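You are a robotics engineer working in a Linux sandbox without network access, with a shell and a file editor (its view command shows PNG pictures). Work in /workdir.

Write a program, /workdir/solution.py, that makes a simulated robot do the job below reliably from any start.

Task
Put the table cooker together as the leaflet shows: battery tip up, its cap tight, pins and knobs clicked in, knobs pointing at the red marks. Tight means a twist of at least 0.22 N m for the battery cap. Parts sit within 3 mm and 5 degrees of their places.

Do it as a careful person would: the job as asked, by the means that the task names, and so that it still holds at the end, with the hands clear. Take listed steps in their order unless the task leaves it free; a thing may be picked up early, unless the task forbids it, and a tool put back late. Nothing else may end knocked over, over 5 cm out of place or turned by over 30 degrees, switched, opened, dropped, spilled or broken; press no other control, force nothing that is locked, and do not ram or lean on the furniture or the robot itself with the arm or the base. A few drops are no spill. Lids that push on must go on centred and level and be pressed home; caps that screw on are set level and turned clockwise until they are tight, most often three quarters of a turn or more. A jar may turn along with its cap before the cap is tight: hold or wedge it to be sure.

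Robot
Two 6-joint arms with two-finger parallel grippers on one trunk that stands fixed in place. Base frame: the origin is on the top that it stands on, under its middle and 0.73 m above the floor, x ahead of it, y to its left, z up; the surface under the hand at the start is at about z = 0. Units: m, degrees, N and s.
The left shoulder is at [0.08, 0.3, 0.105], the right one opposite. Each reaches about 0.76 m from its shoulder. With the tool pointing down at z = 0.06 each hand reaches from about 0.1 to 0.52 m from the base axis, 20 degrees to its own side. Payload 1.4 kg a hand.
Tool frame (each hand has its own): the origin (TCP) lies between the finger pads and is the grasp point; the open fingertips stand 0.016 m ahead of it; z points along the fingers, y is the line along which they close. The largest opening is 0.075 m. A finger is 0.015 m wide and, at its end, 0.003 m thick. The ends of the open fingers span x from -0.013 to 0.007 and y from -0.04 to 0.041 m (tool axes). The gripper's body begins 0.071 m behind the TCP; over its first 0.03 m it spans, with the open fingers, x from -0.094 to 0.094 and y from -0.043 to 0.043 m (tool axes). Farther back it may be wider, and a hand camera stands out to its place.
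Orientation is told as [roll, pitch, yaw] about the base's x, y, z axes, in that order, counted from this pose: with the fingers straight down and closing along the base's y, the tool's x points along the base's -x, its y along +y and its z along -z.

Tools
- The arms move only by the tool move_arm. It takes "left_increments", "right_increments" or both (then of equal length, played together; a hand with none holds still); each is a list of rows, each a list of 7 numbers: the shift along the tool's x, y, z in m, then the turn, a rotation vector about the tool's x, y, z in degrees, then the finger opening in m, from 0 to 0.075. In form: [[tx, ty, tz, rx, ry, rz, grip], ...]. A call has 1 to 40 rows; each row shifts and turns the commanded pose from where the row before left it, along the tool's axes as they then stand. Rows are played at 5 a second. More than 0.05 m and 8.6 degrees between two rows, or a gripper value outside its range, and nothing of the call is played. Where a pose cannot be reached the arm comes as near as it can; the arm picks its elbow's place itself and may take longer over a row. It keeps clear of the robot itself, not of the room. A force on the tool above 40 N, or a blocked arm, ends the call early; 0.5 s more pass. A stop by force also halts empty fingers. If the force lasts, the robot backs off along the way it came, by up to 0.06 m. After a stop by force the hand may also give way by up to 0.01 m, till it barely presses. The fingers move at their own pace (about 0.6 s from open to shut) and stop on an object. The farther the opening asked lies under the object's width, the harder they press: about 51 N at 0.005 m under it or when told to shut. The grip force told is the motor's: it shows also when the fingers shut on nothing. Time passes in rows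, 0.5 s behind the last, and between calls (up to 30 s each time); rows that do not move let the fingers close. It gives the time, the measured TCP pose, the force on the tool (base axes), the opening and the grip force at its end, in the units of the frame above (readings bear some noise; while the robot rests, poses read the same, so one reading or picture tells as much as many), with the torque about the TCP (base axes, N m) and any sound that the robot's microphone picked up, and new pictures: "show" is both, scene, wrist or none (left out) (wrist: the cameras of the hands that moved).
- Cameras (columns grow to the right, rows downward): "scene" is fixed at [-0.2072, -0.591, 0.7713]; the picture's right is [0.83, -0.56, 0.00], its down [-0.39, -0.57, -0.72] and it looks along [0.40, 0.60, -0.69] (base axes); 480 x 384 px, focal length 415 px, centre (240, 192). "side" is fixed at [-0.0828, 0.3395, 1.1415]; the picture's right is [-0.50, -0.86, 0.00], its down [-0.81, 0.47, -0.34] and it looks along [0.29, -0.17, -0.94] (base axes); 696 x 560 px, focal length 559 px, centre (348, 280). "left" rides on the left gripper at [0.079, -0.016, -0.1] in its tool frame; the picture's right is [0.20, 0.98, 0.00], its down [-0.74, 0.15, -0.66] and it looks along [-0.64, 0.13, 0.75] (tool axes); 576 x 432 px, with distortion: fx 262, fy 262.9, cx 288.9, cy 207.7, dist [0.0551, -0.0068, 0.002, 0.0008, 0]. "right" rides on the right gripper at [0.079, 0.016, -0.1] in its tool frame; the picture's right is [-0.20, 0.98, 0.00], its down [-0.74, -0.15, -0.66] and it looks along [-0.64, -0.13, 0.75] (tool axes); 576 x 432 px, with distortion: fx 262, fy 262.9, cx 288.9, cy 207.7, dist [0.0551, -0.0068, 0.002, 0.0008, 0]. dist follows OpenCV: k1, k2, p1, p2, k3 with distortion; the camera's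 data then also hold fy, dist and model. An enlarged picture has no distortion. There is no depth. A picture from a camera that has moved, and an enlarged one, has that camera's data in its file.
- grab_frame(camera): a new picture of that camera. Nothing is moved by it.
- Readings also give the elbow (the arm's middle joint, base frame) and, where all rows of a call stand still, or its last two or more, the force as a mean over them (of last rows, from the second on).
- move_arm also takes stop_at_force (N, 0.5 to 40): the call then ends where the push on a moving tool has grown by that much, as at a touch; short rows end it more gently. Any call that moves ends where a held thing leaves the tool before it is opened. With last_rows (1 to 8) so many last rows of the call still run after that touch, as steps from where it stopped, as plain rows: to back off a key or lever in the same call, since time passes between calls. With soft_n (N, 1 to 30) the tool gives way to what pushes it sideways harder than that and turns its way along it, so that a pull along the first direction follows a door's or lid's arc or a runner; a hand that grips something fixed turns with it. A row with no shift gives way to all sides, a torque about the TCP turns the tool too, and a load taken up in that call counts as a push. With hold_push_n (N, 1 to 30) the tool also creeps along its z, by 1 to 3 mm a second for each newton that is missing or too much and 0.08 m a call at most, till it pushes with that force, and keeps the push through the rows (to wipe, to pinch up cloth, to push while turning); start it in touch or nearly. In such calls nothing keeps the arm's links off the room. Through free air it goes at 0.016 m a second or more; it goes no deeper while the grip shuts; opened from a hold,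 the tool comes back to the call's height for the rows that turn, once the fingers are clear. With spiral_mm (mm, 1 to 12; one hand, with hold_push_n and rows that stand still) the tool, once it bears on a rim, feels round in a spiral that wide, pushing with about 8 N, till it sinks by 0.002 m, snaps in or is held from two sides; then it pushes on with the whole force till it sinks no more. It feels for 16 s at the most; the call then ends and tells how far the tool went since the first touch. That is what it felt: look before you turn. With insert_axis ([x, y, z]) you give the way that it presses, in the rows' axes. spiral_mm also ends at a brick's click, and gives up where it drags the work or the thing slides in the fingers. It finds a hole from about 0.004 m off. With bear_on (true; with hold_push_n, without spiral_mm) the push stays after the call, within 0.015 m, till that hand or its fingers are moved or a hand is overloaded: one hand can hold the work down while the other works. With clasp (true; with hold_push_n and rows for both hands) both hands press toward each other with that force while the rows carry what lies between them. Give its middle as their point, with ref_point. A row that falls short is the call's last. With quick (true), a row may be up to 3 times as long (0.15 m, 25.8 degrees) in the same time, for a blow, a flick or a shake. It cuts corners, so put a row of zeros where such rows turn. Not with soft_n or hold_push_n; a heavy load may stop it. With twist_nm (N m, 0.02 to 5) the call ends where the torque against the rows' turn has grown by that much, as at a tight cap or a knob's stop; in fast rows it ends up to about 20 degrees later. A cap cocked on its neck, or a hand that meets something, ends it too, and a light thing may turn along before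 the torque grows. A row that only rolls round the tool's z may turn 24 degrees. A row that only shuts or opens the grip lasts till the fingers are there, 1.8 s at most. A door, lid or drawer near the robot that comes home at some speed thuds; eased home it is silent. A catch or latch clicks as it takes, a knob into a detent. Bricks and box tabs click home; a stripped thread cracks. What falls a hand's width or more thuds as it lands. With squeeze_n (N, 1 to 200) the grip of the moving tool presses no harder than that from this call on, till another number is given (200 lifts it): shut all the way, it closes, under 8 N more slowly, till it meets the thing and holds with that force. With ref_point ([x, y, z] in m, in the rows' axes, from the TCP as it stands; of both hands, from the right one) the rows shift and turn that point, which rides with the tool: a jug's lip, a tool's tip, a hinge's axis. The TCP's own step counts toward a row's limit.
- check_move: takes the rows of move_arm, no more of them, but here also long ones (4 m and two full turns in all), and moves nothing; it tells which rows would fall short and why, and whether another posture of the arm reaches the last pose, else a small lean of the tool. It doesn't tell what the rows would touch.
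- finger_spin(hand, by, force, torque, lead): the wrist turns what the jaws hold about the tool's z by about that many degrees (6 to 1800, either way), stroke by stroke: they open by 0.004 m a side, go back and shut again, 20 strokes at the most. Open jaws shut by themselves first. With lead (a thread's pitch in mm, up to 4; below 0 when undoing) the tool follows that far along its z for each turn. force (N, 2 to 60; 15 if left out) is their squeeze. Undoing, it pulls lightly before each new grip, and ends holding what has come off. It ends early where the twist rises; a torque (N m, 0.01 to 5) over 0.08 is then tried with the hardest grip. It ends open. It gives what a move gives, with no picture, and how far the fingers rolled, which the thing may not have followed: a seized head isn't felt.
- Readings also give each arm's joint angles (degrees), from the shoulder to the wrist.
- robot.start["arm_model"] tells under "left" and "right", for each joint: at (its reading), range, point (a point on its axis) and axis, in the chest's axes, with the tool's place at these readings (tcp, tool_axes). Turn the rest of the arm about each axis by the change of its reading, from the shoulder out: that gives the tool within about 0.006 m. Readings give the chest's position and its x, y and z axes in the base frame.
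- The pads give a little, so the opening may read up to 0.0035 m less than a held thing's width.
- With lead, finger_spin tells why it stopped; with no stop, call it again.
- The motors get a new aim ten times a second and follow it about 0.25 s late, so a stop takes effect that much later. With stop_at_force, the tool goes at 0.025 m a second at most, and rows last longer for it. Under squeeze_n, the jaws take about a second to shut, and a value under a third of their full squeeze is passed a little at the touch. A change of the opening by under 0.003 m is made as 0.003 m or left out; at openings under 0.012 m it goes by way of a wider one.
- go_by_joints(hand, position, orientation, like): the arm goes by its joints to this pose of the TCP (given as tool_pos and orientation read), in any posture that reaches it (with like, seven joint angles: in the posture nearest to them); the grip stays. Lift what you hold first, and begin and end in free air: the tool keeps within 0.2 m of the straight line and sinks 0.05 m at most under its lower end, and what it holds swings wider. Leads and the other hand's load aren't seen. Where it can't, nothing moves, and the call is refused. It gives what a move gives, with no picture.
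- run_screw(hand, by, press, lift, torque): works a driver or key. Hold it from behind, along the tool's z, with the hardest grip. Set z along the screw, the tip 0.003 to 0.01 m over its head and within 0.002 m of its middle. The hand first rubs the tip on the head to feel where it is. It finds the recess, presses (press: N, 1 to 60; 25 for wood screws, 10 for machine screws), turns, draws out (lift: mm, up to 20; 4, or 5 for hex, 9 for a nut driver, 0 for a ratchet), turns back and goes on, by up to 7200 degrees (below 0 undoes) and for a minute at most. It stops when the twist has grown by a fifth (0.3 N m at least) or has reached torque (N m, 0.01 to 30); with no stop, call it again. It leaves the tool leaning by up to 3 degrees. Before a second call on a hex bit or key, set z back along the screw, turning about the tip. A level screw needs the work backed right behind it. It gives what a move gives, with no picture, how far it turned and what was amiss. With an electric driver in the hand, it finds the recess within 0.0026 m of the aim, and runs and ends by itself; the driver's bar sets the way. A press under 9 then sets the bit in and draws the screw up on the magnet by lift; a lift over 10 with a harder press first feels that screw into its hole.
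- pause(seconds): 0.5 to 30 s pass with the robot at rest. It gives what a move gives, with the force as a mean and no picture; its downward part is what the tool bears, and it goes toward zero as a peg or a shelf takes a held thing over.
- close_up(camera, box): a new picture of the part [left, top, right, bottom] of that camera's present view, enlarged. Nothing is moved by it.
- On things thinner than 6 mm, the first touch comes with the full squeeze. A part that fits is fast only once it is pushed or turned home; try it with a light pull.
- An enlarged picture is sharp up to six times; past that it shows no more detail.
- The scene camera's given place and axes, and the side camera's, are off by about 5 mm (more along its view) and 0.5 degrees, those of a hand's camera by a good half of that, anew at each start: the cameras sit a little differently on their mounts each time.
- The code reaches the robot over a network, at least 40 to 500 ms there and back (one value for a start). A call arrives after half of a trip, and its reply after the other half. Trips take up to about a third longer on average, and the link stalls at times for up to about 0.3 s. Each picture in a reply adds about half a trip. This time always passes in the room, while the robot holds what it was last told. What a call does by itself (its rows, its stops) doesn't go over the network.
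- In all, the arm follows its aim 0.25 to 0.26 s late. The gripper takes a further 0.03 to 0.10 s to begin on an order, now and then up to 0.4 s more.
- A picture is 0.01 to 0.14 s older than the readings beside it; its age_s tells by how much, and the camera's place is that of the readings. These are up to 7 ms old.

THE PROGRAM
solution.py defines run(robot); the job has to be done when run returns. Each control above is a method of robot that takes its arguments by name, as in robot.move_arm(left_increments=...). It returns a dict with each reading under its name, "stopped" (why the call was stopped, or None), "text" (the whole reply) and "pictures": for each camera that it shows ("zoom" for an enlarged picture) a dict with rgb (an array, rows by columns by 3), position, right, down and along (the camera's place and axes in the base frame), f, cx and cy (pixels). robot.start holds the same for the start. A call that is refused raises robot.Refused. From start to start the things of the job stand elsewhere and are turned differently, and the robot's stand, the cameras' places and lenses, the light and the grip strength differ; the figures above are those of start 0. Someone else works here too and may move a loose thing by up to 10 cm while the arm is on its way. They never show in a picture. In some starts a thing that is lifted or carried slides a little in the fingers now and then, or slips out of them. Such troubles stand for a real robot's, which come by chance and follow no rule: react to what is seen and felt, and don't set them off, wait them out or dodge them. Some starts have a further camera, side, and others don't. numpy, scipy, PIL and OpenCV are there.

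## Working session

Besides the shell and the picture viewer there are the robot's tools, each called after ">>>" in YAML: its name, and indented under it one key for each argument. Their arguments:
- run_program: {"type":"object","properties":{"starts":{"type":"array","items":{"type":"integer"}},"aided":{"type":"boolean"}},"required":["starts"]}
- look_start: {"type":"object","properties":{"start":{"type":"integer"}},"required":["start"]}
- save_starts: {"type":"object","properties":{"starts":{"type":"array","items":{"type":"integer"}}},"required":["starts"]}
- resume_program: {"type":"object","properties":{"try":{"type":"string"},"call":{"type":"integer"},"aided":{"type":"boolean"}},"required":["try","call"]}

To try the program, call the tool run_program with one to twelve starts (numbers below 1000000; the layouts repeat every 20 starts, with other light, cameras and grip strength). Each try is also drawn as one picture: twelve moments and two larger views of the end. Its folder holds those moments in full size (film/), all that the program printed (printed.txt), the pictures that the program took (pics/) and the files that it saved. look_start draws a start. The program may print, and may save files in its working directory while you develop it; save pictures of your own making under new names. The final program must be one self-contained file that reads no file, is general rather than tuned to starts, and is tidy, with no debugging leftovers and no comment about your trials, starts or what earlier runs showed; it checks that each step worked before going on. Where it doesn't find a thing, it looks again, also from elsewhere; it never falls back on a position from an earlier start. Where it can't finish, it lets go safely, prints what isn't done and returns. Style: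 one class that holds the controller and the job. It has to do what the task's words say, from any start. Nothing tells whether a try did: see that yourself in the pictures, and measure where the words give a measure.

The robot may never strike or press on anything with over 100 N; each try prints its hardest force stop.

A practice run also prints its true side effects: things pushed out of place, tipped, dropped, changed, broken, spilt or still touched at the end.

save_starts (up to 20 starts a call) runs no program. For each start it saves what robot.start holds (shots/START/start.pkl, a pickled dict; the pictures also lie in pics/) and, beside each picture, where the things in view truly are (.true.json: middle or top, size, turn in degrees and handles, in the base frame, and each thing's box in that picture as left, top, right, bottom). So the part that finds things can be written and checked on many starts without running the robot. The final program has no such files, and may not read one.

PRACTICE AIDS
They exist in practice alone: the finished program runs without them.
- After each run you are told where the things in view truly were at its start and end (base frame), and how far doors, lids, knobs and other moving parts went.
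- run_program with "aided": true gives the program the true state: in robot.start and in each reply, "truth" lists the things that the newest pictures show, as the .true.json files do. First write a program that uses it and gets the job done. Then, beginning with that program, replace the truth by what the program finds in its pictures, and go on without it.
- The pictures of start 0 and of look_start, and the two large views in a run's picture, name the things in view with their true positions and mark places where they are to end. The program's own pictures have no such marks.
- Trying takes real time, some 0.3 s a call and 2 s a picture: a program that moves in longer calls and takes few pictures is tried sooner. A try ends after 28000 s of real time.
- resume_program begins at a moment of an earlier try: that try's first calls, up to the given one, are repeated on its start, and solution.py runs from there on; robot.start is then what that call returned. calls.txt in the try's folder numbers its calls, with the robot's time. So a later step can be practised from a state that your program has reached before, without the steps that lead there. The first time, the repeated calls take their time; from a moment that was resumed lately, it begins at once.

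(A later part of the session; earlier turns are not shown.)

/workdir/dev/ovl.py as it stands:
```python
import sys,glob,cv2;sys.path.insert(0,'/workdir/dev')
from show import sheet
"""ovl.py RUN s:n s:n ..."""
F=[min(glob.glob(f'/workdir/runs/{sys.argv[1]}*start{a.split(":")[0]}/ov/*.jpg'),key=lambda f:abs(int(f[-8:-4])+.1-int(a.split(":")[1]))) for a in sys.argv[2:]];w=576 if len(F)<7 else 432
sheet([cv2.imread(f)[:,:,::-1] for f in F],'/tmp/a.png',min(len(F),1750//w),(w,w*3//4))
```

View /tmp/a.png

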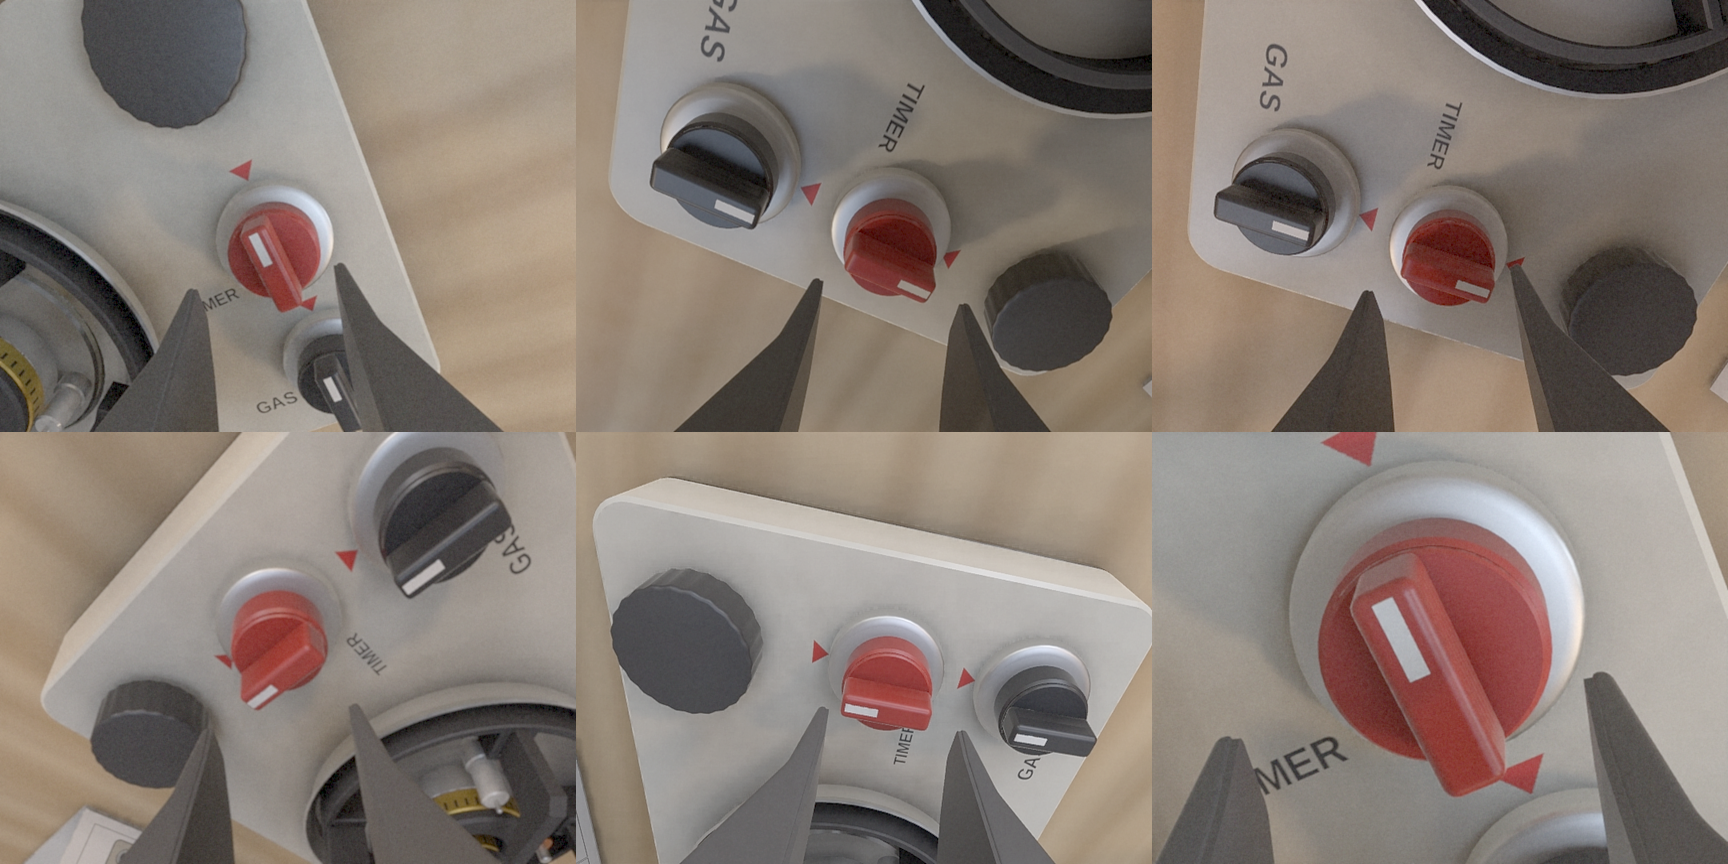

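```bash
cd /workdir/dev; nproc; free -g | head -2; df -h /workdir | tail -1; cp job.py job_v025.py; cat cfg.json; cat ../solution.py
```

```text
2
               total        used        free      shared  buff/cache   available
Mem:               3           0           2           0           0           3
/dev/vda        252G   46G   36G  57% /
{"limit":5400,"go_on":1}
import sys;sys.path.insert(0,'/workdir/dev')
from dev_run import run
```

>>> run_program:
  starts: [143,146,148,149,150,151,152,154,155,157,158,159]

```text
start 143: the program ran to its end; ended at 2255 s after 934 calls; force stops 0; side effects: none; picture: runs/025_start143/film.png
truly, at the start (base frame, m): table cooker middle [0.298, 0.128, 0.044], turned -86.0 degrees; drip pan middle [0.283, -0.125, 0.009], turned -90.0 degrees; burner head middle [0.231, 0.508, 0.01], turned 12.0 degrees; inner flame crown middle [0.495, -0.252, 0.011], turned 33.0 degrees; brass flame ring middle [0.334, 0.463, 0.006], turned -117.0 degrees; flame ring cover middle [0.181, 0.362, 0.006], turned 130.0 degrees; crown cover middle [0.161, -0.277, 0.007], turned 14.0 degrees; wind guard middle [0.492, -0.119, 0.011], turned -94.0 degrees; pot rest middle [0.466, 0.352, 0.032], turned -89.0 degrees; pot rest middle [0.428, 0.351, 0.032], turned -89.0 degrees; pot rest middle [0.39, 0.35, 0.032], turned -89.0 degrees; pot rest middle [0.352, 0.349, 0.032], turned -89.0 degrees; battery middle [0.463, -0.323, 0.031], turned -53.0 degrees; knob collar middle [0.151, -0.065, 0.004], turned 161.0 degrees; knob collar middle [0.055, -0.149, 0.004], turned -41.0 degrees; spark plug middle [0.562, 0.518, 0.006], turned -152.0 degrees
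truly, at the end (base frame, m): table cooker middle [0.298, 0.128, 0.044], turned -86.0 degrees; drip pan middle [0.284, 0.168, 0.065], turned -85.0 degrees; burner head middle [0.284, 0.169, 0.071], turned 147.0 degrees; inner flame crown middle [0.284, 0.17, 0.088], turned 97.0 degrees; brass flame ring middle [0.285, 0.17, 0.083], turned 144.0 degrees; flame ring cover middle [0.286, 0.17, 0.09], turned 64.0 degrees; crown cover middle [0.284, 0.17, 0.1], turned -118.0 degrees; wind guard middle [0.283, 0.169, 0.069], turned -86.0 degrees; pot rest middle [0.25, 0.131, 0.092], turned 49.0 degrees; pot rest middle [0.317, 0.207, 0.092], turned -131.0 degrees; pot rest middle [0.245, 0.202, 0.092], turned -41.0 degrees; pot rest middle [0.322, 0.135, 0.092], turned 139.0 degrees; battery middle [0.36, 0.037, 0.044], turned 30.0 degrees; knob collar middle [0.231, 0.028, 0.06], turned 156.0 degrees; knob collar middle [0.289, 0.033, 0.06], turned -158.0 degrees; spark plug middle [0.26, 0.142, 0.08], turned 39.0 degrees
not done: [] real 5063

start 146: the program ran to its end; ended at 2434 s after 1078 calls; force stops 1, the hardest at 40 N; side effects: ck timer is still touched; picture: runs/025_start146/film.png
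truly, at the start (base frame, m): table cooker middle [0.317, 0.323, 0.044], turned -94.0 degrees; drip pan middle [0.283, 0.075, 0.009], turned -90.0 degrees; burner head middle [0.423, 0.625, 0.01], turned -95.0 degrees; inner flame crown middle [0.501, -0.09, 0.011], turned -112.0 degrees; brass flame ring middle [0.204, 0.638, 0.006], turned 54.0 degrees; flame ring cover middle [0.544, 0.694, 0.006], turned -152.0 degrees; crown cover middle [0.615, -0.162, 0.007], turned 158.0 degrees; wind guard middle [0.568, 0.04, 0.011], turned -147.0 degrees; pot rest middle [0.367, 0.521, 0.032], turned -90.0 degrees; pot rest middle [0.329, 0.521, 0.032], turned -90.0 degrees; pot rest middle [0.291, 0.521, 0.032], turned -90.0 degrees; pot rest middle [0.253, 0.521, 0.032], turned -90.0 degrees; battery middle [0.44, -0.153, 0.031], turned -157.0 degrees; knob collar middle [0.23, -0.125, 0.004], turned 5.0 degrees; knob collar middle [0.096, 0.021, 0.004], turned -74.0 degrees; spark plug middle [0.468, 0.284, 0.006], turned 129.0 degrees
truly, at the end (base frame, m): table cooker middle [0.317, 0.323, 0.044], turned -94.0 degrees; drip pan middle [0.309, 0.367, 0.065], turned -45.0 degrees; burner head middle [0.31, 0.366, 0.071], turned -118.0 degrees; inner flame crown middle [0.309, 0.365, 0.088], turned 31.0 degrees; brass flame ring middle [0.31, 0.365, 0.083], turned 71.0 degrees; flame ring cover middle [0.31, 0.365, 0.09], turned 135.0 degrees; crown cover middle [0.309, 0.365, 0.1], turned 173.0 degrees; wind guard middle [0.308, 0.367, 0.069], turned 175.0 degrees; pot rest middle [0.275, 0.405, 0.092], turned -50.0 degrees; pot rest middle [0.341, 0.328, 0.092], turned 131.0 degrees; pot rest middle [0.347, 0.399, 0.092], turned -139.0 degrees; pot rest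 middle [0.269, 0.334, 0.092], turned 40.0 degrees; battery middle [0.367, 0.225, 0.044], turned -72.0 degrees; knob collar middle [0.296, 0.23, 0.06], turned 101.0 degrees; knob collar middle [0.239, 0.234, 0.06], turned -168.0 degrees; spark plug middle [0.282, 0.342, 0.08], turned 134.0 degrees
"/workdir/dev/dev_run.py", line 64, in call
    if time.time()-s.t0>s.limit: raise Quit('real time limit')
                                 ^^^^^^^^^^^^^^^^^^^^^^^^^^^^^
dev_run.Quit: real time limit

not done: [18] real 5400

start 148: the program ran to its end; ended at 2753 s after 1225 calls; force stops 11, the hardest at 40 N; side effects: ck cover is still touched; ck button is still touched; picture: runs/025_start148/film.png
truly, at the start (base frame, m): table cooker middle [0.348, 0.117, 0.044], turned -87.0 degrees; drip pan middle [0.196, -0.142, 0.009], turned -90.0 degrees; burner head middle [0.206, 0.374, 0.01], turned 74.0 degrees; inner flame crown middle [0.482, -0.293, 0.011], turned -118.0 degrees; brass flame ring middle [0.326, 0.468, 0.006], turned -73.0 degrees; flame ring cover middle [0.461, 0.459, 0.006], turned -118.0 degrees; crown cover middle [0.539, -0.254, 0.007], turned -125.0 degrees; wind guard middle [0.554, -0.131, 0.011], turned 11.0 degrees; pot rest middle [0.48, 0.326, 0.032], turned -96.0 degrees; pot rest middle [0.443, 0.33, 0.032], turned -96.0 degrees; pot rest middle [0.405, 0.334, 0.032], turned -96.0 degrees; pot rest middle [0.367, 0.339, 0.032], turned -96.0 degrees; battery middle [0.461, -0.365, 0.031], turned 112.0 degrees; knob collar middle [0.231, -0.322, 0.004], turned -26.0 degrees; knob collar middle [0.369, -0.392, 0.004], turned -153.0 degrees; spark plug middle [0.374, 0.503, 0.006], turned -72.0 degrees
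truly, at the end (base frame, m): table cooker middle [0.347, 0.117, 0.044], turned -87.0 degrees; drip pan middle [0.335, 0.159, 0.065], turned -129.0 degrees; burner head middle [0.334, 0.159, 0.071], turned -64.0 degrees; inner flame crown middle [0.499, -0.263, 0.013], turned -99.0 degrees; brass flame ring middle [0.334, 0.159, 0.083], turned -151.0 degrees; flame ring cover middle [0.237, -0.346, 0.251], turned -1.0 degrees; crown cover middle [0.337, 0.161, 0.122], turned 58.0 degrees; wind guard middle [0.568, -0.109, 0.011], turned 6.0 degrees; pot rest middle [0.48, 0.326, 0.032], turned -96.0 degrees; pot rest middle [0.443, 0.33, 0.032], turned -96.0 degrees; pot rest middle [0.405, 0.334, 0.032], turned -96.0 degrees; pot rest middle [0.367, 0.339, 0.032], turned -96.0 degrees; battery middle [0.461, -0.365, 0.031], turned 112.0 degrees; knob collar middle [0.231, -0.322, 0.004], turned -26.0 degrees; knob collar middle [0.369, -0.392, 0.004], turned -153.0 degrees; spark plug middle [0.31, 0.131, 0.08], turned 161.0 degrees
the crown could not be fitted: the left arm was held up: stopped in row 32 (left hand): the force on the tool passed its limit at 40 N (the readings are from after the stop); the commanded pose is now the measured one
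"/workdir/dev/dev_run.py", line 64, in call
    if time.time()-s.t0>s.limit: raise Quit('real time limit')
                                 ^^^^^^^^^^^^^^^^^^^^^^^^^^^^^
dev_run.Quit: real time limit

not done: [5, 7, 8, 9, 10, 11, 12, 13, 14, 15, 16, 17, 18] real 5411

start 149: the program ran to its end; ended at 2217 s after 1006 calls; force stops 0; side effects: none; picture: runs/025_start149/film.png
truly, at the start (base frame, m): table cooker middle [0.314, 0.135, 0.044], turned -92.0 degrees; drip pan middle [0.246, -0.122, 0.009], turned 172.0 degrees; burner head middle [0.175, 0.35, 0.01], turned 33.0 degrees; inner flame crown middle [0.083, -0.166, 0.011], turned 103.0 degrees; brass flame ring middle [0.353, 0.494, 0.006], turned 179.0 degrees; flame ring cover middle [0.494, 0.497, 0.006], turned -171.0 degrees; crown cover middle [0.115, -0.404, 0.007], turned -143.0 degrees; wind guard middle [0.546, -0.138, 0.011], turned 164.0 degrees; pot rest middle [0.462, 0.379, 0.032], turned -82.0 degrees; pot rest middle [0.425, 0.374, 0.032], turned -82.0 degrees; pot rest middle [0.387, 0.369, 0.032], turned -82.0 degrees; pot rest middle [0.349, 0.363, 0.032], turned -82.0 degrees; battery middle [0.345, -0.323, 0.031], turned 69.0 degrees; knob collar middle [0.554, -0.379, 0.004], turned -100.0 degrees; knob collar middle [0.224, -0.377, 0.004], turned -35.0 degrees; flame sensor middle [0.426, 0.503, 0.006], turned -43.0 degrees
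truly, at the end (base frame, m): table cooker middle [0.314, 0.135, 0.044], turned -91.0 degrees; drip pan middle [0.303, 0.177, 0.065], turned 128.0 degrees; burner head middle [0.304, 0.178, 0.071], turned -38.0 degrees; inner flame crown middle [0.304, 0.178, 0.088], turned -137.0 degrees; brass flame ring middle [0.303, 0.178, 0.083], turned 25.0 degrees; flame ring cover middle [0.303, 0.178, 0.09], turned 178.0 degrees; crown cover middle [0.304, 0.178, 0.1], turned -135.0 degrees; wind guard middle [0.302, 0.178, 0.069], turned 176.0 degrees; pot rest middle [0.34, 0.212, 0.092], turned -139.0 degrees; pot rest middle [0.269, 0.216, 0.092], turned -49.0 degrees; pot rest middle [0.336, 0.14, 0.092], turned 131.0 degrees; battery middle [0.366, 0.039, 0.044], turned 87.0 degrees; knob collar middle [0.296, 0.041, 0.06], turned 109.0 degrees; knob collar middle [0.238, 0.043, 0.06], turned -77.0 degrees; battery cap middle [0.367, 0.039, 0.069], turned 88.0 degrees; timer knob middle [0.297, 0.04, 0.08], turned -91.0 degrees
not done: [] real 4835

start 150: the program ran to its end; ended at 2090 s after 973 calls; force stops 0; side effects: none; picture: runs/025_start150/film.png
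truly, at the start (base frame, m): table cooker middle [0.348, 0.128, 0.044], turned -84.0 degrees; drip pan middle [0.283, -0.125, 0.009], turned -90.0 degrees; burner head middle [0.288, 0.438, 0.01], turned -180.0 degrees; inner flame crown middle [0.641, -0.186, 0.011], turned -132.0 degrees; brass flame ring middle [0.386, 0.473, 0.006], turned -91.0 degrees; flame ring cover middle [0.526, 0.493, 0.006], turned 71.0 degrees; crown cover middle [0.504, -0.255, 0.007], turned -71.0 degrees; wind guard middle [0.473, -0.125, 0.011], turned -104.0 degrees; pot rest middle [0.453, 0.329, 0.032], turned -90.0 degrees; pot rest middle [0.415, 0.329, 0.032], turned -90.0 degrees; pot rest middle [0.377, 0.329, 0.032], turned -90.0 degrees; pot rest middle [0.339, 0.329, 0.032], turned -90.0 degrees; battery middle [0.246, -0.37, 0.031], turned 2.0 degrees; knob collar middle [0.117, -0.057, 0.004], turned -26.0 degrees; knob collar middle [0.62, -0.258, 0.004], turned -171.0 degrees; spark plug middle [0.286, 0.524, 0.006], turned 120.0 degrees
truly, at the end (base frame, m): table cooker middle [0.348, 0.128, 0.044], turned -84.0 degrees; drip pan middle [0.332, 0.17, 0.065], turned -104.0 degrees; burner head middle [0.332, 0.17, 0.071], turned 175.0 degrees; inner flame crown middle [0.333, 0.169, 0.088], turned -86.0 degrees; brass flame ring middle [0.332, 0.17, 0.083], turned -75.0 degrees; flame ring cover middle [0.332, 0.17, 0.09], turned -15.0 degrees; crown cover middle [0.333, 0.169, 0.1], turned 135.0 degrees; wind guard middle [0.331, 0.17, 0.069], turned -84.0 degrees; pot rest middle [0.363, 0.209, 0.092], turned -128.0 degrees; pot rest middle [0.371, 0.138, 0.092], turned 141.0 degrees; pot rest middle [0.292, 0.202, 0.092], turned -38.0 degrees; battery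 middle [0.412, 0.039, 0.044], turned 137.0 degrees; knob collar middle [0.284, 0.027, 0.06], turned 68.0 degrees; knob collar middle [0.342, 0.033, 0.06], turned -115.0 degrees; spark plug middle [0.309, 0.14, 0.08], turned -134.0 degrees; flame sensor middle [0.304, 0.192, 0.081], turned 96.0 degrees
not done: [] real 4664

start 151: the program ran to its end; ended at 2474 s after 1114 calls; force stops 0; side effects: ck timer is still touched; picture: runs/025_start151/film.png
truly, at the start (base frame, m): table cooker middle [0.329, 0.13, 0.044], turned -85.0 degrees; drip pan middle [0.251, -0.131, 0.009], turned -91.0 degrees; burner head middle [0.294, 0.486, 0.01], turned 173.0 degrees; inner flame crown middle [0.299, -0.405, 0.011], turned 111.0 degrees; brass flame ring middle [0.378, 0.512, 0.006], turned -93.0 degrees; flame ring cover middle [0.388, 0.414, 0.006], turned 122.0 degrees; crown cover middle [0.461, -0.273, 0.007], turned 44.0 degrees; wind guard middle [0.503, -0.134, 0.011], turned 77.0 degrees; pot rest middle [0.453, 0.329, 0.032], turned -90.0 degrees; pot rest middle [0.415, 0.329, 0.032], turned -90.0 degrees; pot rest middle [0.377, 0.329, 0.032], turned -90.0 degrees; pot rest middle [0.339, 0.329, 0.032], turned -90.0 degrees; battery middle [0.434, -0.365, 0.031], turned -17.0 degrees; knob collar middle [0.115, -0.176, 0.004], turned -28.0 degrees; knob collar middle [0.276, -0.322, 0.004], turned 163.0 degrees; spark plug middle [0.496, 0.18, 0.006], turned -150.0 degrees
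truly, at the end (base frame, m): table cooker middle [0.329, 0.13, 0.044], turned -85.0 degrees; drip pan middle [0.314, 0.17, 0.065], turned -136.0 degrees; burner head middle [0.315, 0.171, 0.071], turned 99.0 degrees; inner flame crown middle [0.315, 0.171, 0.088], turned -72.0 degrees; brass flame ring middle [0.315, 0.171, 0.083], turned 93.0 degrees; flame ring cover middle [0.315, 0.171, 0.09], turned 117.0 degrees; crown cover middle [0.315, 0.171, 0.1], turned 99.0 degrees; wind guard middle [0.313, 0.17, 0.069], turned 95.0 degrees; pot rest middle [0.28, 0.132, 0.092], turned 50.0 degrees; pot rest middle [0.346, 0.209, 0.092], turned -130.0 degrees; pot rest middle [0.352, 0.138, 0.092], turned 140.0 degrees; pot rest middle [0.274, 0.204, 0.092], turned -40.0 degrees; battery middle [0.392, 0.04, 0.044], turned 73.0 degrees; knob collar middle [0.265, 0.029, 0.06], turned 126.0 degrees; knob collar middle [0.323, 0.034, 0.06], turned -171.0 degrees; spark plug middle [0.291, 0.143, 0.08], turned -165.0 degrees
"/workdir/dev/dev_run.py", line 64, in call
    if time.time()-s.t0>s.limit: raise Quit('real time limit')
                                 ^^^^^^^^^^^^^^^^^^^^^^^^^^^^^
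dev_run.Quit: real time limit

not done: [18] real 5403

start 152: the program ran to its end; ended at 2304 s after 949 calls; force stops 0; side effects: ck bezel0 is still touched; picture: runs/025_start152/film.png
truly, at the start (base frame, m): table cooker middle [0.288, 0.116, 0.044], turned -90.0 degrees; drip pan middle [0.289, -0.123, 0.009], turned -89.0 degrees; burner head middle [0.33, 0.517, 0.01], turned 168.0 degrees; inner flame crown middle [0.151, -0.206, 0.011], turned 87.0 degrees; brass flame ring middle [0.184, 0.49, 0.006], turned 136.0 degrees; flame ring cover middle [0.38, 0.404, 0.006], turned 180.0 degrees; crown cover middle [0.393, -0.397, 0.007], turned 110.0 degrees; wind guard middle [0.463, -0.125, 0.011], turned -90.0 degrees; pot rest middle [0.485, 0.316, 0.032], turned -90.0 degrees; pot rest middle [0.447, 0.316, 0.032], turned -90.0 degrees; pot rest middle [0.409, 0.316, 0.032], turned -90.0 degrees; pot rest middle [0.371, 0.316, 0.032], turned -90.0 degrees; battery middle [0.584, -0.293, 0.031], turned -142.0 degrees; knob collar middle [0.105, -0.059, 0.004], turned 21.0 degrees; knob collar middle [0.37, -0.251, 0.004], turned -113.0 degrees; spark plug middle [0.222, 0.334, 0.006], turned 35.0 degrees
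truly, at the end (base frame, m): table cooker middle [0.288, 0.116, 0.044], turned -90.0 degrees; drip pan middle [0.277, 0.159, 0.065], turned -79.0 degrees; burner head middle [0.277, 0.157, 0.071], turned -12.0 degrees; brass flame ring middle [0.277, 0.157, 0.083], turned -112.0 degrees; flame ring cover middle [0.276, 0.157, 0.09], turned 170.0 degrees; crown cover middle [0.277, 0.158, 0.1], turned -20.0 degrees; wind guard middle [0.277, 0.16, 0.069], turned -86.0 degrees; pot rest middle [0.243, 0.122, 0.092], turned 49.0 degrees; pot rest middle [0.311, 0.199, 0.092], turned -132.0 degrees; pot rest middle [0.239, 0.194, 0.092], turned -41.0 degrees; pot rest middle [0.316, 0.127, 0.092], turned 139.0 degrees; battery middle [0.343, 0.02, 0.044], turned -112.0 degrees; knob collar middle [0.218, 0.02, 0.069], turned -51.0 degrees; knob collar middle [0.273, 0.021, 0.06], turned -62.0 degrees; spark plug middle [0.251, 0.132, 0.08], turned -13.0 degrees; flame sensor middle [0.251, 0.184, 0.081], turned 99.0 degrees
"/workdir/dev/dev_run.py", line 64, in call
    if time.time()-s.t0>s.limit: raise Quit('real time limit')
                                 ^^^^^^^^^^^^^^^^^^^^^^^^^^^^^
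dev_run.Quit: real time limit

not done: [16, 17, 18] real 5410

start 154: the program ran to its end; ended at 2057 s after 935 calls; force stops 0; side effects: none; picture: runs/025_start154/film.png
truly, at the start (base frame, m): table cooker middle [0.273, 0.116, 0.044], turned -95.0 degrees; drip pan middle [0.287, -0.14, 0.009], turned -91.0 degrees; burner head middle [0.163, 0.411, 0.01], turned 8.0 degrees; inner flame crown middle [0.375, -0.396, 0.011], turned 153.0 degrees; brass flame ring middle [0.354, 0.457, 0.006], turned -81.0 degrees; flame ring cover middle [0.466, 0.445, 0.006], turned -86.0 degrees; crown cover middle [0.474, -0.277, 0.007], turned 68.0 degrees; wind guard middle [0.462, -0.128, 0.011], turned -82.0 degrees; pot rest middle [0.431, 0.329, 0.032], turned -92.0 degrees; pot rest middle [0.393, 0.331, 0.032], turned -92.0 degrees; pot rest middle [0.355, 0.332, 0.032], turned -92.0 degrees; pot rest middle [0.317, 0.334, 0.032], turned -92.0 degrees; battery middle [0.471, -0.357, 0.031], turned 135.0 degrees; knob collar middle [0.193, -0.288, 0.004], turned 169.0 degrees; knob collar middle [0.227, -0.38, 0.004], turned -135.0 degrees; spark plug middle [0.264, 0.413, 0.006], turned 137.0 degrees
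truly, at the end (base frame, m): table cooker middle [0.273, 0.116, 0.044], turned -95.0 degrees; drip pan middle [0.266, 0.159, 0.065], turned -100.0 degrees; burner head middle [0.266, 0.159, 0.071], turned -8.0 degrees; inner flame crown middle [0.266, 0.159, 0.088], turned -103.0 degrees; brass flame ring middle [0.265, 0.159, 0.083], turned -86.0 degrees; flame ring cover middle [0.265, 0.159, 0.09], turned -91.0 degrees; crown cover middle [0.266, 0.16, 0.1], turned 122.0 degrees; wind guard middle [0.267, 0.16, 0.069], turned -95.0 degrees; pot rest middle [0.228, 0.127, 0.092], turned 40.0 degrees; pot rest middle [0.306, 0.193, 0.092], turned -141.0 degrees; pot rest middle [0.235, 0.199, 0.092], turned -49.0 degrees; pot rest middle [0.299, 0.121, 0.092], turned 130.0 degrees; battery middle [0.319, 0.016, 0.044], turned 168.0 degrees; knob collar middle [0.191, 0.028, 0.06], turned 33.0 degrees; knob collar middle [0.249, 0.023, 0.06], turned 29.0 degrees; spark plug middle [0.238, 0.135, 0.08], turned -150.0 degrees
not done: [] real 4643

start 155: the program ran to its end; ended at 2438 s after 1076 calls; force stops 0; side effects: ck timer is still touched; picture: runs/025_start155/film.png
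truly, at the start (base frame, m): table cooker middle [0.346, 0.136, 0.044], turned -91.0 degrees; drip pan middle [0.205, -0.121, 0.009], turned -70.0 degrees; burner head middle [0.505, 0.509, 0.01], turned -140.0 degrees; inner flame crown middle [0.512, -0.259, 0.011], turned 124.0 degrees; brass flame ring middle [0.348, 0.425, 0.006], turned -90.0 degrees; flame ring cover middle [0.378, 0.507, 0.006], turned 63.0 degrees; crown cover middle [0.459, -0.279, 0.007], turned 40.0 degrees; wind guard middle [0.527, -0.127, 0.011], turned -91.0 degrees; pot rest middle [0.393, 0.343, 0.032], turned -92.0 degrees; pot rest middle [0.355, 0.344, 0.032], turned -92.0 degrees; pot rest middle [0.317, 0.346, 0.032], turned -92.0 degrees; pot rest middle [0.279, 0.347, 0.032], turned -92.0 degrees; battery middle [0.486, -0.363, 0.031], turned -147.0 degrees; knob collar middle [0.159, -0.264, 0.004], turned -168.0 degrees; knob collar middle [0.255, -0.387, 0.004], turned -83.0 degrees; battery cap middle [0.364, -0.242, 0.009], turned -117.0 degrees
truly, at the end (base frame, m): table cooker middle [0.346, 0.136, 0.044], turned -91.0 degrees; drip pan middle [0.336, 0.179, 0.065], turned -113.0 degrees; burner head middle [0.335, 0.178, 0.071], turned 137.0 degrees; inner flame crown middle [0.336, 0.178, 0.088], turned -46.0 degrees; brass flame ring middle [0.335, 0.178, 0.083], turned -143.0 degrees; flame ring cover middle [0.334, 0.178, 0.09], turned -146.0 degrees; crown cover middle [0.335, 0.178, 0.1], turned 39.0 degrees; wind guard middle [0.335, 0.179, 0.069], turned -91.0 degrees; pot rest middle [0.299, 0.143, 0.092], turned 44.0 degrees; pot rest middle [0.372, 0.214, 0.092], turned -136.0 degrees; pot rest middle [0.371, 0.143, 0.092], turned 134.0 degrees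; pot rest middle [0.3, 0.215, 0.092], turned -46.0 degrees; battery middle [0.4, 0.04, 0.044], turned -51.0 degrees; knob collar middle [0.272, 0.042, 0.06], turned 39.0 degrees; knob collar middle [0.329, 0.042, 0.06], turned -34.0 degrees; battery cap middle [0.399, 0.04, 0.069], turned 61.0 degrees
"/workdir/dev/dev_run.py", line 64, in call
    if time.time()-s.t0>s.limit: raise Quit('real time limit')
                                 ^^^^^^^^^^^^^^^^^^^^^^^^^^^^^
dev_run.Quit: real time limit

not done: [18] real 5408

start 157: the program ran to its end; ended at 2190 s after 856 calls; force stops 0; side effects: ck rest3 is still touched; picture: runs/025_start157/film.png
truly, at the start (base frame, m): table cooker middle [0.299, 0.323, 0.044], turned -83.0 degrees; drip pan middle [0.229, 0.074, 0.009], turned 1.0 degrees; burner head middle [0.113, 0.419, 0.01], turned 3.0 degrees; inner flame crown middle [0.46, 0.172, 0.011], turned 153.0 degrees; brass flame ring middle [0.281, 0.686, 0.006], turned -103.0 degrees; flame ring cover middle [0.485, 0.699, 0.006], turned 50.0 degrees; crown cover middle [0.384, -0.069, 0.007], turned -21.0 degrees; wind guard middle [0.56, 0.047, 0.011], turned -172.0 degrees; pot rest middle [0.458, 0.536, 0.032], turned -100.0 degrees; pot rest middle [0.42, 0.542, 0.032], turned -100.0 degrees; pot rest middle [0.383, 0.548, 0.032], turned -100.0 degrees; pot rest middle [0.346, 0.554, 0.032], turned -100.0 degrees; battery middle [0.512, -0.16, 0.031], turned 58.0 degrees; knob collar middle [0.534, -0.083, 0.004], turned -156.0 degrees; knob collar middle [0.146, -0.07, 0.004], turned 94.0 degrees; spark plug middle [0.474, 0.263, 0.006], turned 169.0 degrees
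truly, at the end (base frame, m): table cooker middle [0.299, 0.323, 0.044], turned -83.0 degrees; drip pan middle [0.283, 0.364, 0.065], turned 41.0 degrees; burner head middle [0.282, 0.363, 0.071], turned 11.0 degrees; inner flame crown middle [0.282, 0.363, 0.088], turned 171.0 degrees; brass flame ring middle [0.283, 0.364, 0.083], turned -166.0 degrees; flame ring cover middle [0.284, 0.363, 0.09], turned 13.0 degrees; crown cover middle [0.283, 0.364, 0.1], turned 27.0 degrees; wind guard middle [0.284, 0.365, 0.069], turned -179.0 degrees; pot rest middle [0.458, 0.536, 0.032], turned -100.0 degrees; pot rest middle [0.234, 0.413, 0.092], turned 136.0 degrees; pot rest middle [0.383, 0.548, 0.032], turned -100.0 degrees; pot rest middle [0.251, 0.326, 0.114], turned 51.0 degrees; battery middle [0.512, -0.16, 0.031], turned 58.0 degrees; knob collar middle [0.534, -0.083, 0.004], turned -156.0 degrees; knob collar middle [0.146, -0.07, 0.004], turned 94.0 degrees; spark plug middle [0.26, 0.334, 0.08], turned -155.0 degrees
"/workdir/dev/dev_run.py", line 64, in call
    if time.time()-s.t0>s.limit: raise Quit('real time limit')
                                 ^^^^^^^^^^^^^^^^^^^^^^^^^^^^^
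dev_run.Quit: real time limit

not done: [9, 10, 11, 12, 13, 14, 15, 16, 17, 18] real 5408

start 158: the program ran to its end; ended at 2337 s after 1036 calls; force stops 0; side effects: none; picture: runs/025_start158/film.png
truly, at the start (base frame, m): table cooker middle [0.344, 0.126, 0.044], turned -96.0 degrees; drip pan middle [0.306, -0.137, 0.009], turned -92.0 degrees; burner head middle [0.241, 0.5, 0.01], turned -117.0 degrees; inner flame crown middle [0.59, -0.296, 0.011], turned -33.0 degrees; brass flame ring middle [0.25, 0.413, 0.006], turned -84.0 degrees; flame ring cover middle [0.473, 0.489, 0.006], turned 122.0 degrees; crown cover middle [0.359, -0.377, 0.007], turned 143.0 degrees; wind guard middle [0.573, -0.147, 0.011], turned -2.0 degrees; pot rest middle [0.486, 0.339, 0.032], turned -88.0 degrees; pot rest middle [0.448, 0.338, 0.032], turned -88.0 degrees; pot rest middle [0.41, 0.337, 0.032], turned -88.0 degrees; pot rest middle [0.372, 0.336, 0.032], turned -88.0 degrees; battery middle [0.528, -0.361, 0.031], turned -103.0 degrees; knob collar middle [0.14, -0.061, 0.004], turned -177.0 degrees; knob collar middle [0.163, -0.294, 0.004], turned -109.0 degrees; spark plug middle [0.332, 0.489, 0.006], turned -82.0 degrees
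truly, at the end (base frame, m): table cooker middle [0.344, 0.126, 0.044], turned -96.0 degrees; drip pan middle [0.337, 0.169, 0.065], turned -115.0 degrees; burner head middle [0.337, 0.169, 0.071], turned -3.0 degrees; inner flame crown middle [0.337, 0.169, 0.088], turned 153.0 degrees; brass flame ring middle [0.337, 0.168, 0.083], turned -80.0 degrees; flame ring cover middle [0.338, 0.168, 0.09], turned 136.0 degrees; crown cover middle [0.337, 0.169, 0.1], turned -4.0 degrees; wind guard middle [0.337, 0.17, 0.069], turned -6.0 degrees; pot rest middle [0.377, 0.202, 0.092], turned -141.0 degrees; pot rest middle [0.369, 0.131, 0.092], turned 129.0 degrees; pot rest middle [0.305, 0.21, 0.092], turned -51.0 degrees; battery middle [0.388, 0.025, 0.044], turned -49.0 degrees; knob collar middle [0.261, 0.04, 0.06], turned 157.0 degrees; knob collar middle [0.319, 0.033, 0.06], turned 116.0 degrees; spark plug middle [0.309, 0.146, 0.08], turned 30.0 degrees; flame sensor middle [0.315, 0.197, 0.081], turned 14.0 degrees
not done: [] real 5059

start 159: the program ran to its end; ended at 2276 s after 1057 calls; force stops 0; side effects: none; picture: runs/025_start159/film.png
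truly, at the start (base frame, m): table cooker middle [0.28, 0.162, 0.044], turned -90.0 degrees; drip pan middle [0.253, -0.081, 0.009], turned -92.0 degrees; burner head middle [0.296, 0.464, 0.01], turned 45.0 degrees; inner flame crown middle [0.124, -0.149, 0.011], turned -46.0 degrees; brass flame ring middle [0.186, 0.435, 0.006], turned 131.0 degrees; flame ring cover middle [0.192, 0.533, 0.006], turned -75.0 degrees; crown cover middle [0.561, -0.294, 0.007], turned -30.0 degrees; wind guard middle [0.592, -0.116, 0.011], turned 82.0 degrees; pot rest middle [0.468, 0.356, 0.032], turned -95.0 degrees; pot rest middle [0.43, 0.36, 0.032], turned -95.0 degrees; pot rest middle [0.392, 0.363, 0.032], turned -95.0 degrees; pot rest middle [0.354, 0.367, 0.032], turned -95.0 degrees; battery middle [0.374, -0.138, 0.031], turned 21.0 degrees; knob collar middle [0.477, -0.309, 0.004], turned 133.0 degrees; knob collar middle [0.345, -0.328, 0.004], turned 150.0 degrees; spark plug middle [0.438, 0.489, 0.006], turned 26.0 degrees
truly, at the end (base frame, m): table cooker middle [0.28, 0.162, 0.044], turned -90.0 degrees; drip pan middle [0.269, 0.203, 0.065], turned -74.0 degrees; burner head middle [0.269, 0.204, 0.071], turned 34.0 degrees; inner flame crown middle [0.268, 0.204, 0.088], turned -46.0 degrees; brass flame ring middle [0.269, 0.204, 0.083], turned 130.0 degrees; flame ring cover middle [0.269, 0.204, 0.09], turned 45.0 degrees; crown cover middle [0.268, 0.204, 0.1], turned 179.0 degrees; wind guard middle [0.268, 0.204, 0.069], turned 90.0 degrees; pot rest middle [0.232, 0.168, 0.092], turned 45.0 degrees; pot rest middle [0.231, 0.24, 0.092], turned -45.0 degrees; pot rest middle [0.304, 0.24, 0.092], turned -136.0 degrees; pot rest middle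 [0.303, 0.168, 0.092], turned 135.0 degrees; battery middle [0.335, 0.067, 0.044], turned 110.0 degrees; knob collar middle [0.264, 0.067, 0.06], turned -17.0 degrees; knob collar middle [0.206, 0.068, 0.06], turned 79.0 degrees; spark plug middle [0.243, 0.178, 0.08], turned -124.0 degrees
not done: [] real 5207
```

```bash
cd /workdir/dev; cat lg.py; for s in 143 146 148 149 150 151 152 154 155 157 158 159; do echo -n "$s: "; grep CHECKPOINT /workdir/runs/025_start$s/log.txt | awk '{printf "%s:%d ", $3, $1-p; p=$1; c=$7} END {print "cpu", c}'; done; for s in 143 146 148 149 150 151 152 154 155 157 158 159; do echo "== $s"; grep -E "^ *[0-9]+ +! (advance|fit_part)|check_seat False" /workdir/runs/025_start$s/log.txt | cut -c1-150 | head -12; done
```

```text
import sys,glob,re
"""lg.py RUN [first last] [-v]: compact log"""
d=glob.glob(f'/workdir/runs/{sys.argv[1]}')[0];A=[a for a in sys.argv[2:] if a[0]!='-'];a,b=[int(x) for x in A]+[0,9999][len(A):];v='-v' in sys.argv
last=''
for l in open(d+'/log.txt'):
    m=re.match(r'\s*(\d+) \s*(.*)',l)
    if not m or not a<=int(m[1])<=b: continue
    t=re.sub(r' +',' ',m[2]).replace('[ ','[');t=re.sub(r' cpu [\d.]+$','',t)
    if re.match("EXTRA {'(taken|stops so|head pan, tilt': .[-0-9., ]*.})|TEXT",t): continue
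    t=t.replace('hand out of reach, approached as far as the arm can','OOR');t=re.sub(r'stopped in row.*limit at|\(the readings.*','',t)
    if v:
        if re.match('FOUND|> sight|EASE|CAL|CHECK|> (adv|pick|put|feed|insert|check|press|feel|set_d)|< (adv|put|fit_p|feed)',t): continue
        t=re.sub(r' sag .*','',t)
    else:
        if not re.match('PLAN|SEATED|STROKE|TRIAL|! |STOPPED|TEXT|EXTRA|< pick False|< feel|> search|< sight_part None',t): continue
        if t.startswith('!') and t.split(':',1)[1]==last: continue
        if t.startswith('!'): last=t.split(':',1)[1]
        else: last=''
        if t.startswith('STROKE'): t='S'+t.split()[1][0]+t.split()[3]
        if 'torque grew' in t: continue
        t=t.replace('; the commanded pose is now the measured one','').replace('final=True','F').replace('final=False','f').replace('PLAN ','PLAN')
        if t.startswith('SEATED'):
            e=[float(x) for x in re.findall(r'-?[\d.]+',t[t.index('['):])];sc=float(re.search(r'score ([\d.]+)',t)[1])
            if sc>.6 and max(map(abs,e[:3]))<2.5 and max(map(abs,e[3:]))<2.5: t='ok'
        t=re.sub(r' \[.*-> .*','',t) if t.startswith('PLAN') else re.sub(r'SEATED \D+(v\d+) score',r'chk \1',t).replace('RuntimeError','')
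    print(m[1],t[:200].replace('PLAN','*').replace("EXTRA {'heard': ",'{'),end='\n' if v else ' | ')
print()
143: survey:129 00:37 01:37 02:75 03:38 04:31 05:33 06:32 07:34 08:45 09:38 10:36 11:33 12:34 13:40 14:122 15:37 16:31 17:39 18:31 cpu 265
146: survey:164 00:38 01:59 02:64 03:36 04:33 05:58 06:45 07:64 08:34 09:70 10:37 11:35 12:35 13:38 14:114 15:31 16:39 17:40 cpu 257
148: survey:120 00:35 01:61 02:62 03:35 04:33 06:261 cpu 175
149: survey:189 00:36 01:103 02:40 03:35 04:38 05:36 06:31 07:41 08:45 09:35 10:35 11:34 12:35 13:38 14:97 15:33 16:29 17:36 18:38 cpu 242
150: survey:137 00:37 01:65 02:35 03:34 04:29 05:37 06:32 07:60 08:69 09:35 10:35 11:35 12:35 13:41 14:112 15:33 16:33 17:39 18:38 cpu 234
151: survey:158 00:37 01:113 02:81 03:32 04:57 05:36 06:35 07:37 08:34 09:36 10:88 11:42 12:34 13:41 14:120 15:33 16:33 17:39 cpu 240
152: survey:153 00:37 01:63 02:109 03:35 04:34 05:40 06:31 07:33 08:42 09:35 10:34 11:35 12:34 13:39 14:102 15:33 cpu 226
154: survey:120 00:34 01:62 02:66 03:34 04:31 05:34 06:33 07:38 08:55 09:36 10:40 11:35 12:34 13:39 14:100 15:31 16:36 17:37 18:38 cpu 243
155: survey:128 00:38 01:98 02:96 03:35 04:54 05:58 06:33 07:57 08:73 09:38 10:34 11:33 12:33 13:36 14:101 15:35 16:31 17:39 cpu 253
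157: survey:206 00:36 01:70 02:60 03:34 04:31 05:31 06:46 07:30 08:32 cpu 146
158: survey:168 00:35 01:74 02:123 03:36 04:29 05:33 06:31 07:40 08:32 09:55 10:33 11:34 12:33 13:39 14:100 15:34 16:31 17:39 18:35 cpu 291
159: survey:200 00:39 01:93 02:72 03:33 04:31 05:30 06:30 07:58 08:37 09:37 10:35 11:36 12:42 13:39 14:102 15:34 16:31 17:37 18:39 cpu 239
== 143
 455  ! advance: RuntimeError('the fingers do not get round the wind guard')
 796  ! advance: RuntimeError('the left arm cannot get to the collar')
== 146
 458  ! advance: RuntimeError('the left arm was held up: stopped in row 10 (left hand): the force on the tool passed its limit at 40 N (the readings a
1078  ! advance: Quit('real time limit')
1078 ! fit_part: Quit('real time limit')
== 148
 363  ! advance: RuntimeError('the right arm was held up: stopped in row 5 (right hand): the held thing left the tool; the commanded pose is now the m
 379  ! advance: RuntimeError('the left arm was held up: stopped in row 4 (left hand): the force on the tool passed its limit at 40 N (the readings ar
 393  ! advance: RuntimeError('the fingers do not get round the crown')
 404  ! advance: RuntimeError('the left arm was held up: stopped in row 4 (left hand): the force on the tool passed its limit at 40 N (the readings ar
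 415  ! advance: RuntimeError('the left arm was held up: stopped in row 3 (left hand): the force on the tool passed its limit at 40 N (the readings ar
 428  ! advance: RuntimeError('the left arm was held up: stopped in row 8 (left hand): the force on the tool passed its limit at 40 N (the readings ar
 442  ! advance: RuntimeError('the fingers do not get round the crown')
 453  ! advance: RuntimeError('the left arm was held up: stopped in row 3 (left hand): the force on the tool passed its limit at 40 N (the readings ar
 465  ! advance: RuntimeError('the left arm was held up: stopped in row 4 (left hand): the force on the tool passed its limit at 40 N (the readings ar
 479  ! advance: RuntimeError('the fingers do not get round the crown')
 492  ! advance: RuntimeError('the left arm was held up: stopped in row 4 (left hand): the force on the tool passed its limit at 40 N (the readings ar
 505  ! advance: RuntimeError('the left arm was held up: stopped in row 4 (left hand): the force on the tool passed its limit at 40 N (the readings ar
== 149
 443  ! advance: RuntimeError('the left arm cannot get to the crown')
 556  ! advance: RuntimeError('the fingers do not get round the wind guard')
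== 150
 484  ! advance: RuntimeError('the wind guard has caught on something')
== 151
 317  ! advance: RuntimeError('the fingers do not get round the white pin')
 675  ! advance: RuntimeError('the pot rest is not in the hand as it should be')
1114  ! advance: Quit('real time limit')
1114 ! fit_part: Quit('real time limit')
== 152
 949  ! advance: Quit('real time limit')
 949 ! fit_part: Quit('real time limit')
== 154
 460  ! advance: RuntimeError('the fingers do not get round the wind guard')
== 155
 410  ! advance: RuntimeError('the left arm was held up: stopped in row 8 (left hand): the held thing left the tool; the commanded pose is now the mea
 605  ! advance: RuntimeError('the fingers do not get round the wind guard')
1076  ! advance: Quit('real time limit')
1076 ! fit_part: Quit('real time limit')
== 157
 621  ! advance: RuntimeError('the fingers do not get round the pot rest')
 634  ! advance: RuntimeError('the fingers do not get round the pot rest')
 714    < check_seat False cpu 4.2
 733  ! advance: RuntimeError('the fingers do not get round the pot rest')
 856  ! advance: Quit('real time limit')
 856 ! fit_part: Quit('real time limit')
== 158
 899  ! advance: RuntimeError('the right arm cannot get to the collar')
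== 159
```

```bash
cd /workdir/dev; python lg.py 025_start148 340 400 -v | cut -c1-170
```

```text
340 lower -2.0 -> 1.0 [0.1 0.7 1. 0.3 -0.4 0.1] F [1.3, -1.5, -0.6]
341 lower -5.5 -> 0.9 [0.4 0.7 0.9 0.8 -0.5 0.1] F [-0.7, 0.0, 1.0]
343 grip 64.6 64.4 0.0
345 < sight_seat [334.8 160.6 75.8 yaw -97.5 tilt 0.1]
346 SEATED flame ring v346 score 0.86 [-1.3 -0.4 0.7 0. -0. -0. ]
346 < check_seat True
346 > fit_part crown[483.0 -295.9 0.0 yaw 0.0 tilt 0.0] 
346 * crown right final=True c3.8 t30 [483.0 -295.9 0.0 yaw 0.0 tilt 0.0] -> [336.4 159.7 77.0 yaw 62.4 tilt 0.0]
346 > approach 
352 match crown v352 merit 0.81 score 0.85
352 < sight_part [486.0 -294.1 1.2 yaw 0.0 tilt 0.2]
353 settle x1 [-0.1 0.5 0.8 -0.2 -0.2 -0.1]
354 settle x1 [0.4 0.1 -0.3 -0. 0. 0.1]
355 match crown v355 merit 0.83 score 0.89
355 < sight_part [485.8 -295.3 1.7 yaw 0.0 tilt 0.3]
357 settle x2 [0.8 -0.1 0.5 -0.1 0.2 -0.1]
357 < approach [485.8 -295.3 1.7 yaw 0.0 tilt 0.3]
358 grip 0.0 25.2 54.6
360 match crown v360 merit 0.87 score 0.93
360 load change [-0.2 -0.1 -0.4 -0.1 0. -0. ] vs plan (tool) [1.3 -0.1 0.7] opening 25.2
360 < pick True
363 STOPPED stopped in row 5 (right hand): the held thing left the tool; the commanded pose is now the measured one
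363 ! put: RuntimeError('the right arm was held up: stopped in row 5 (right hand): the held thing left the tool; the commanded pose is now the measured one')
363 ! advance: RuntimeError('the right arm was held up: stopped in row 5 (right hand): the held thing left the tool; the commanded pose is now the measured one')
363 > recover 
365 grip 12.0 11.8 0.0
368 > search_round crown [0.55 -0.25 0.1 ] 
368 > look_at arr(36, 3) 
371 < look_at left
372 match fallen crown v372 merit 0.80 score 0.84 [511.4 -269.6 18.2 yaw 89.2 tilt 90.6]
372 < search_round None
372 > search arr(200, 304) (crown[511.4 -269.6 18.2 yaw 89.2 tilt 90.6]) 2 
372 > search arr(200, 304) (crown[511.4 -269.6 18.2 yaw 89.2 tilt 90.6]) 4 
372 > search arr(200, 304) (crown[511.4 -269.6 18.2 yaw 89.2 tilt 90.6]) 8 
372 > search arr(200, 304) (crown[511.4 -269.6 18.2 yaw 89.2 tilt 90.6]) 25 
372 * crown 0.0025 left final=True c25.1 t-44 [511.4 -269.6 18.2 yaw 81.3 tilt 90.6] -> [336.4 159.7 77.0 yaw -137.6 tilt 0.0]
372 > approach 
376 match crown v376 merit 0.75 score 0.83
376 < sight_part [509.8 -268.5 18.6 yaw 83.1 tilt 90.2]
377 match cap v377 merit 0.74 score 0.79
377 < sight_part [418.7 -187.6 3.3 yaw -0.0 tilt 0.7]
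378 match red knob v378 merit 0.00 score 0.00
378 * hemmed 2 False
379 STOPPED  40 N 
379 ! approach: RuntimeError('the left arm was held up:  40 N 
379 ! pick: RuntimeError('the left arm was held up:  40 N 
379 ! advance: RuntimeError('the left arm was held up:  40 N 
379 > recover 
383 * crown 0.0025 left final=True c29.1 t-44 [511.4 -269.6 18.2 yaw 81.3 tilt 90.6] -> [336.4 159.7 77.0 yaw -137.6 tilt 0.0]
383 > approach 
387 match crown v387 merit 0.76 score 0.83
387 < sight_part [509.8 -268.6 18.6 yaw 82.1 tilt 90.1]
388 match cap v388 merit 0.69 score 0.76
388 < sight_part [418.6 -187.7 3.4 yaw -0.0 tilt 0.6]
389 match red knob v389 merit 0.00 score 0.00
389 * hemmed 2 False
391 settle x2 [2.9 2.3 0.6 -0.2 0.4 0.2]
393 settle x2 [5. 7.2 2.6 -1.1 0.7 0.1]
393 ! approach: RuntimeError('the fingers do not get round the crown')
393 ! pick: RuntimeError('the fingers do not get round the crown')
393 ! advance: RuntimeError('the fingers do not get round the crown')
393 > recover 
397 * crown 0.0025 left final=True c33.1 t-44 [511.4 -269.6 18.2 yaw 81.3 tilt 90.6] -> [336.4 159.7 77.0 yaw -137.6 tilt 0.0]
397 > approach 
```

```bash
cd /workdir/dev; python ovl.py 025 148:356 148:359 148:367 148:369 148:371 148:376 148:386 148:389
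```

```text
(no output)
```

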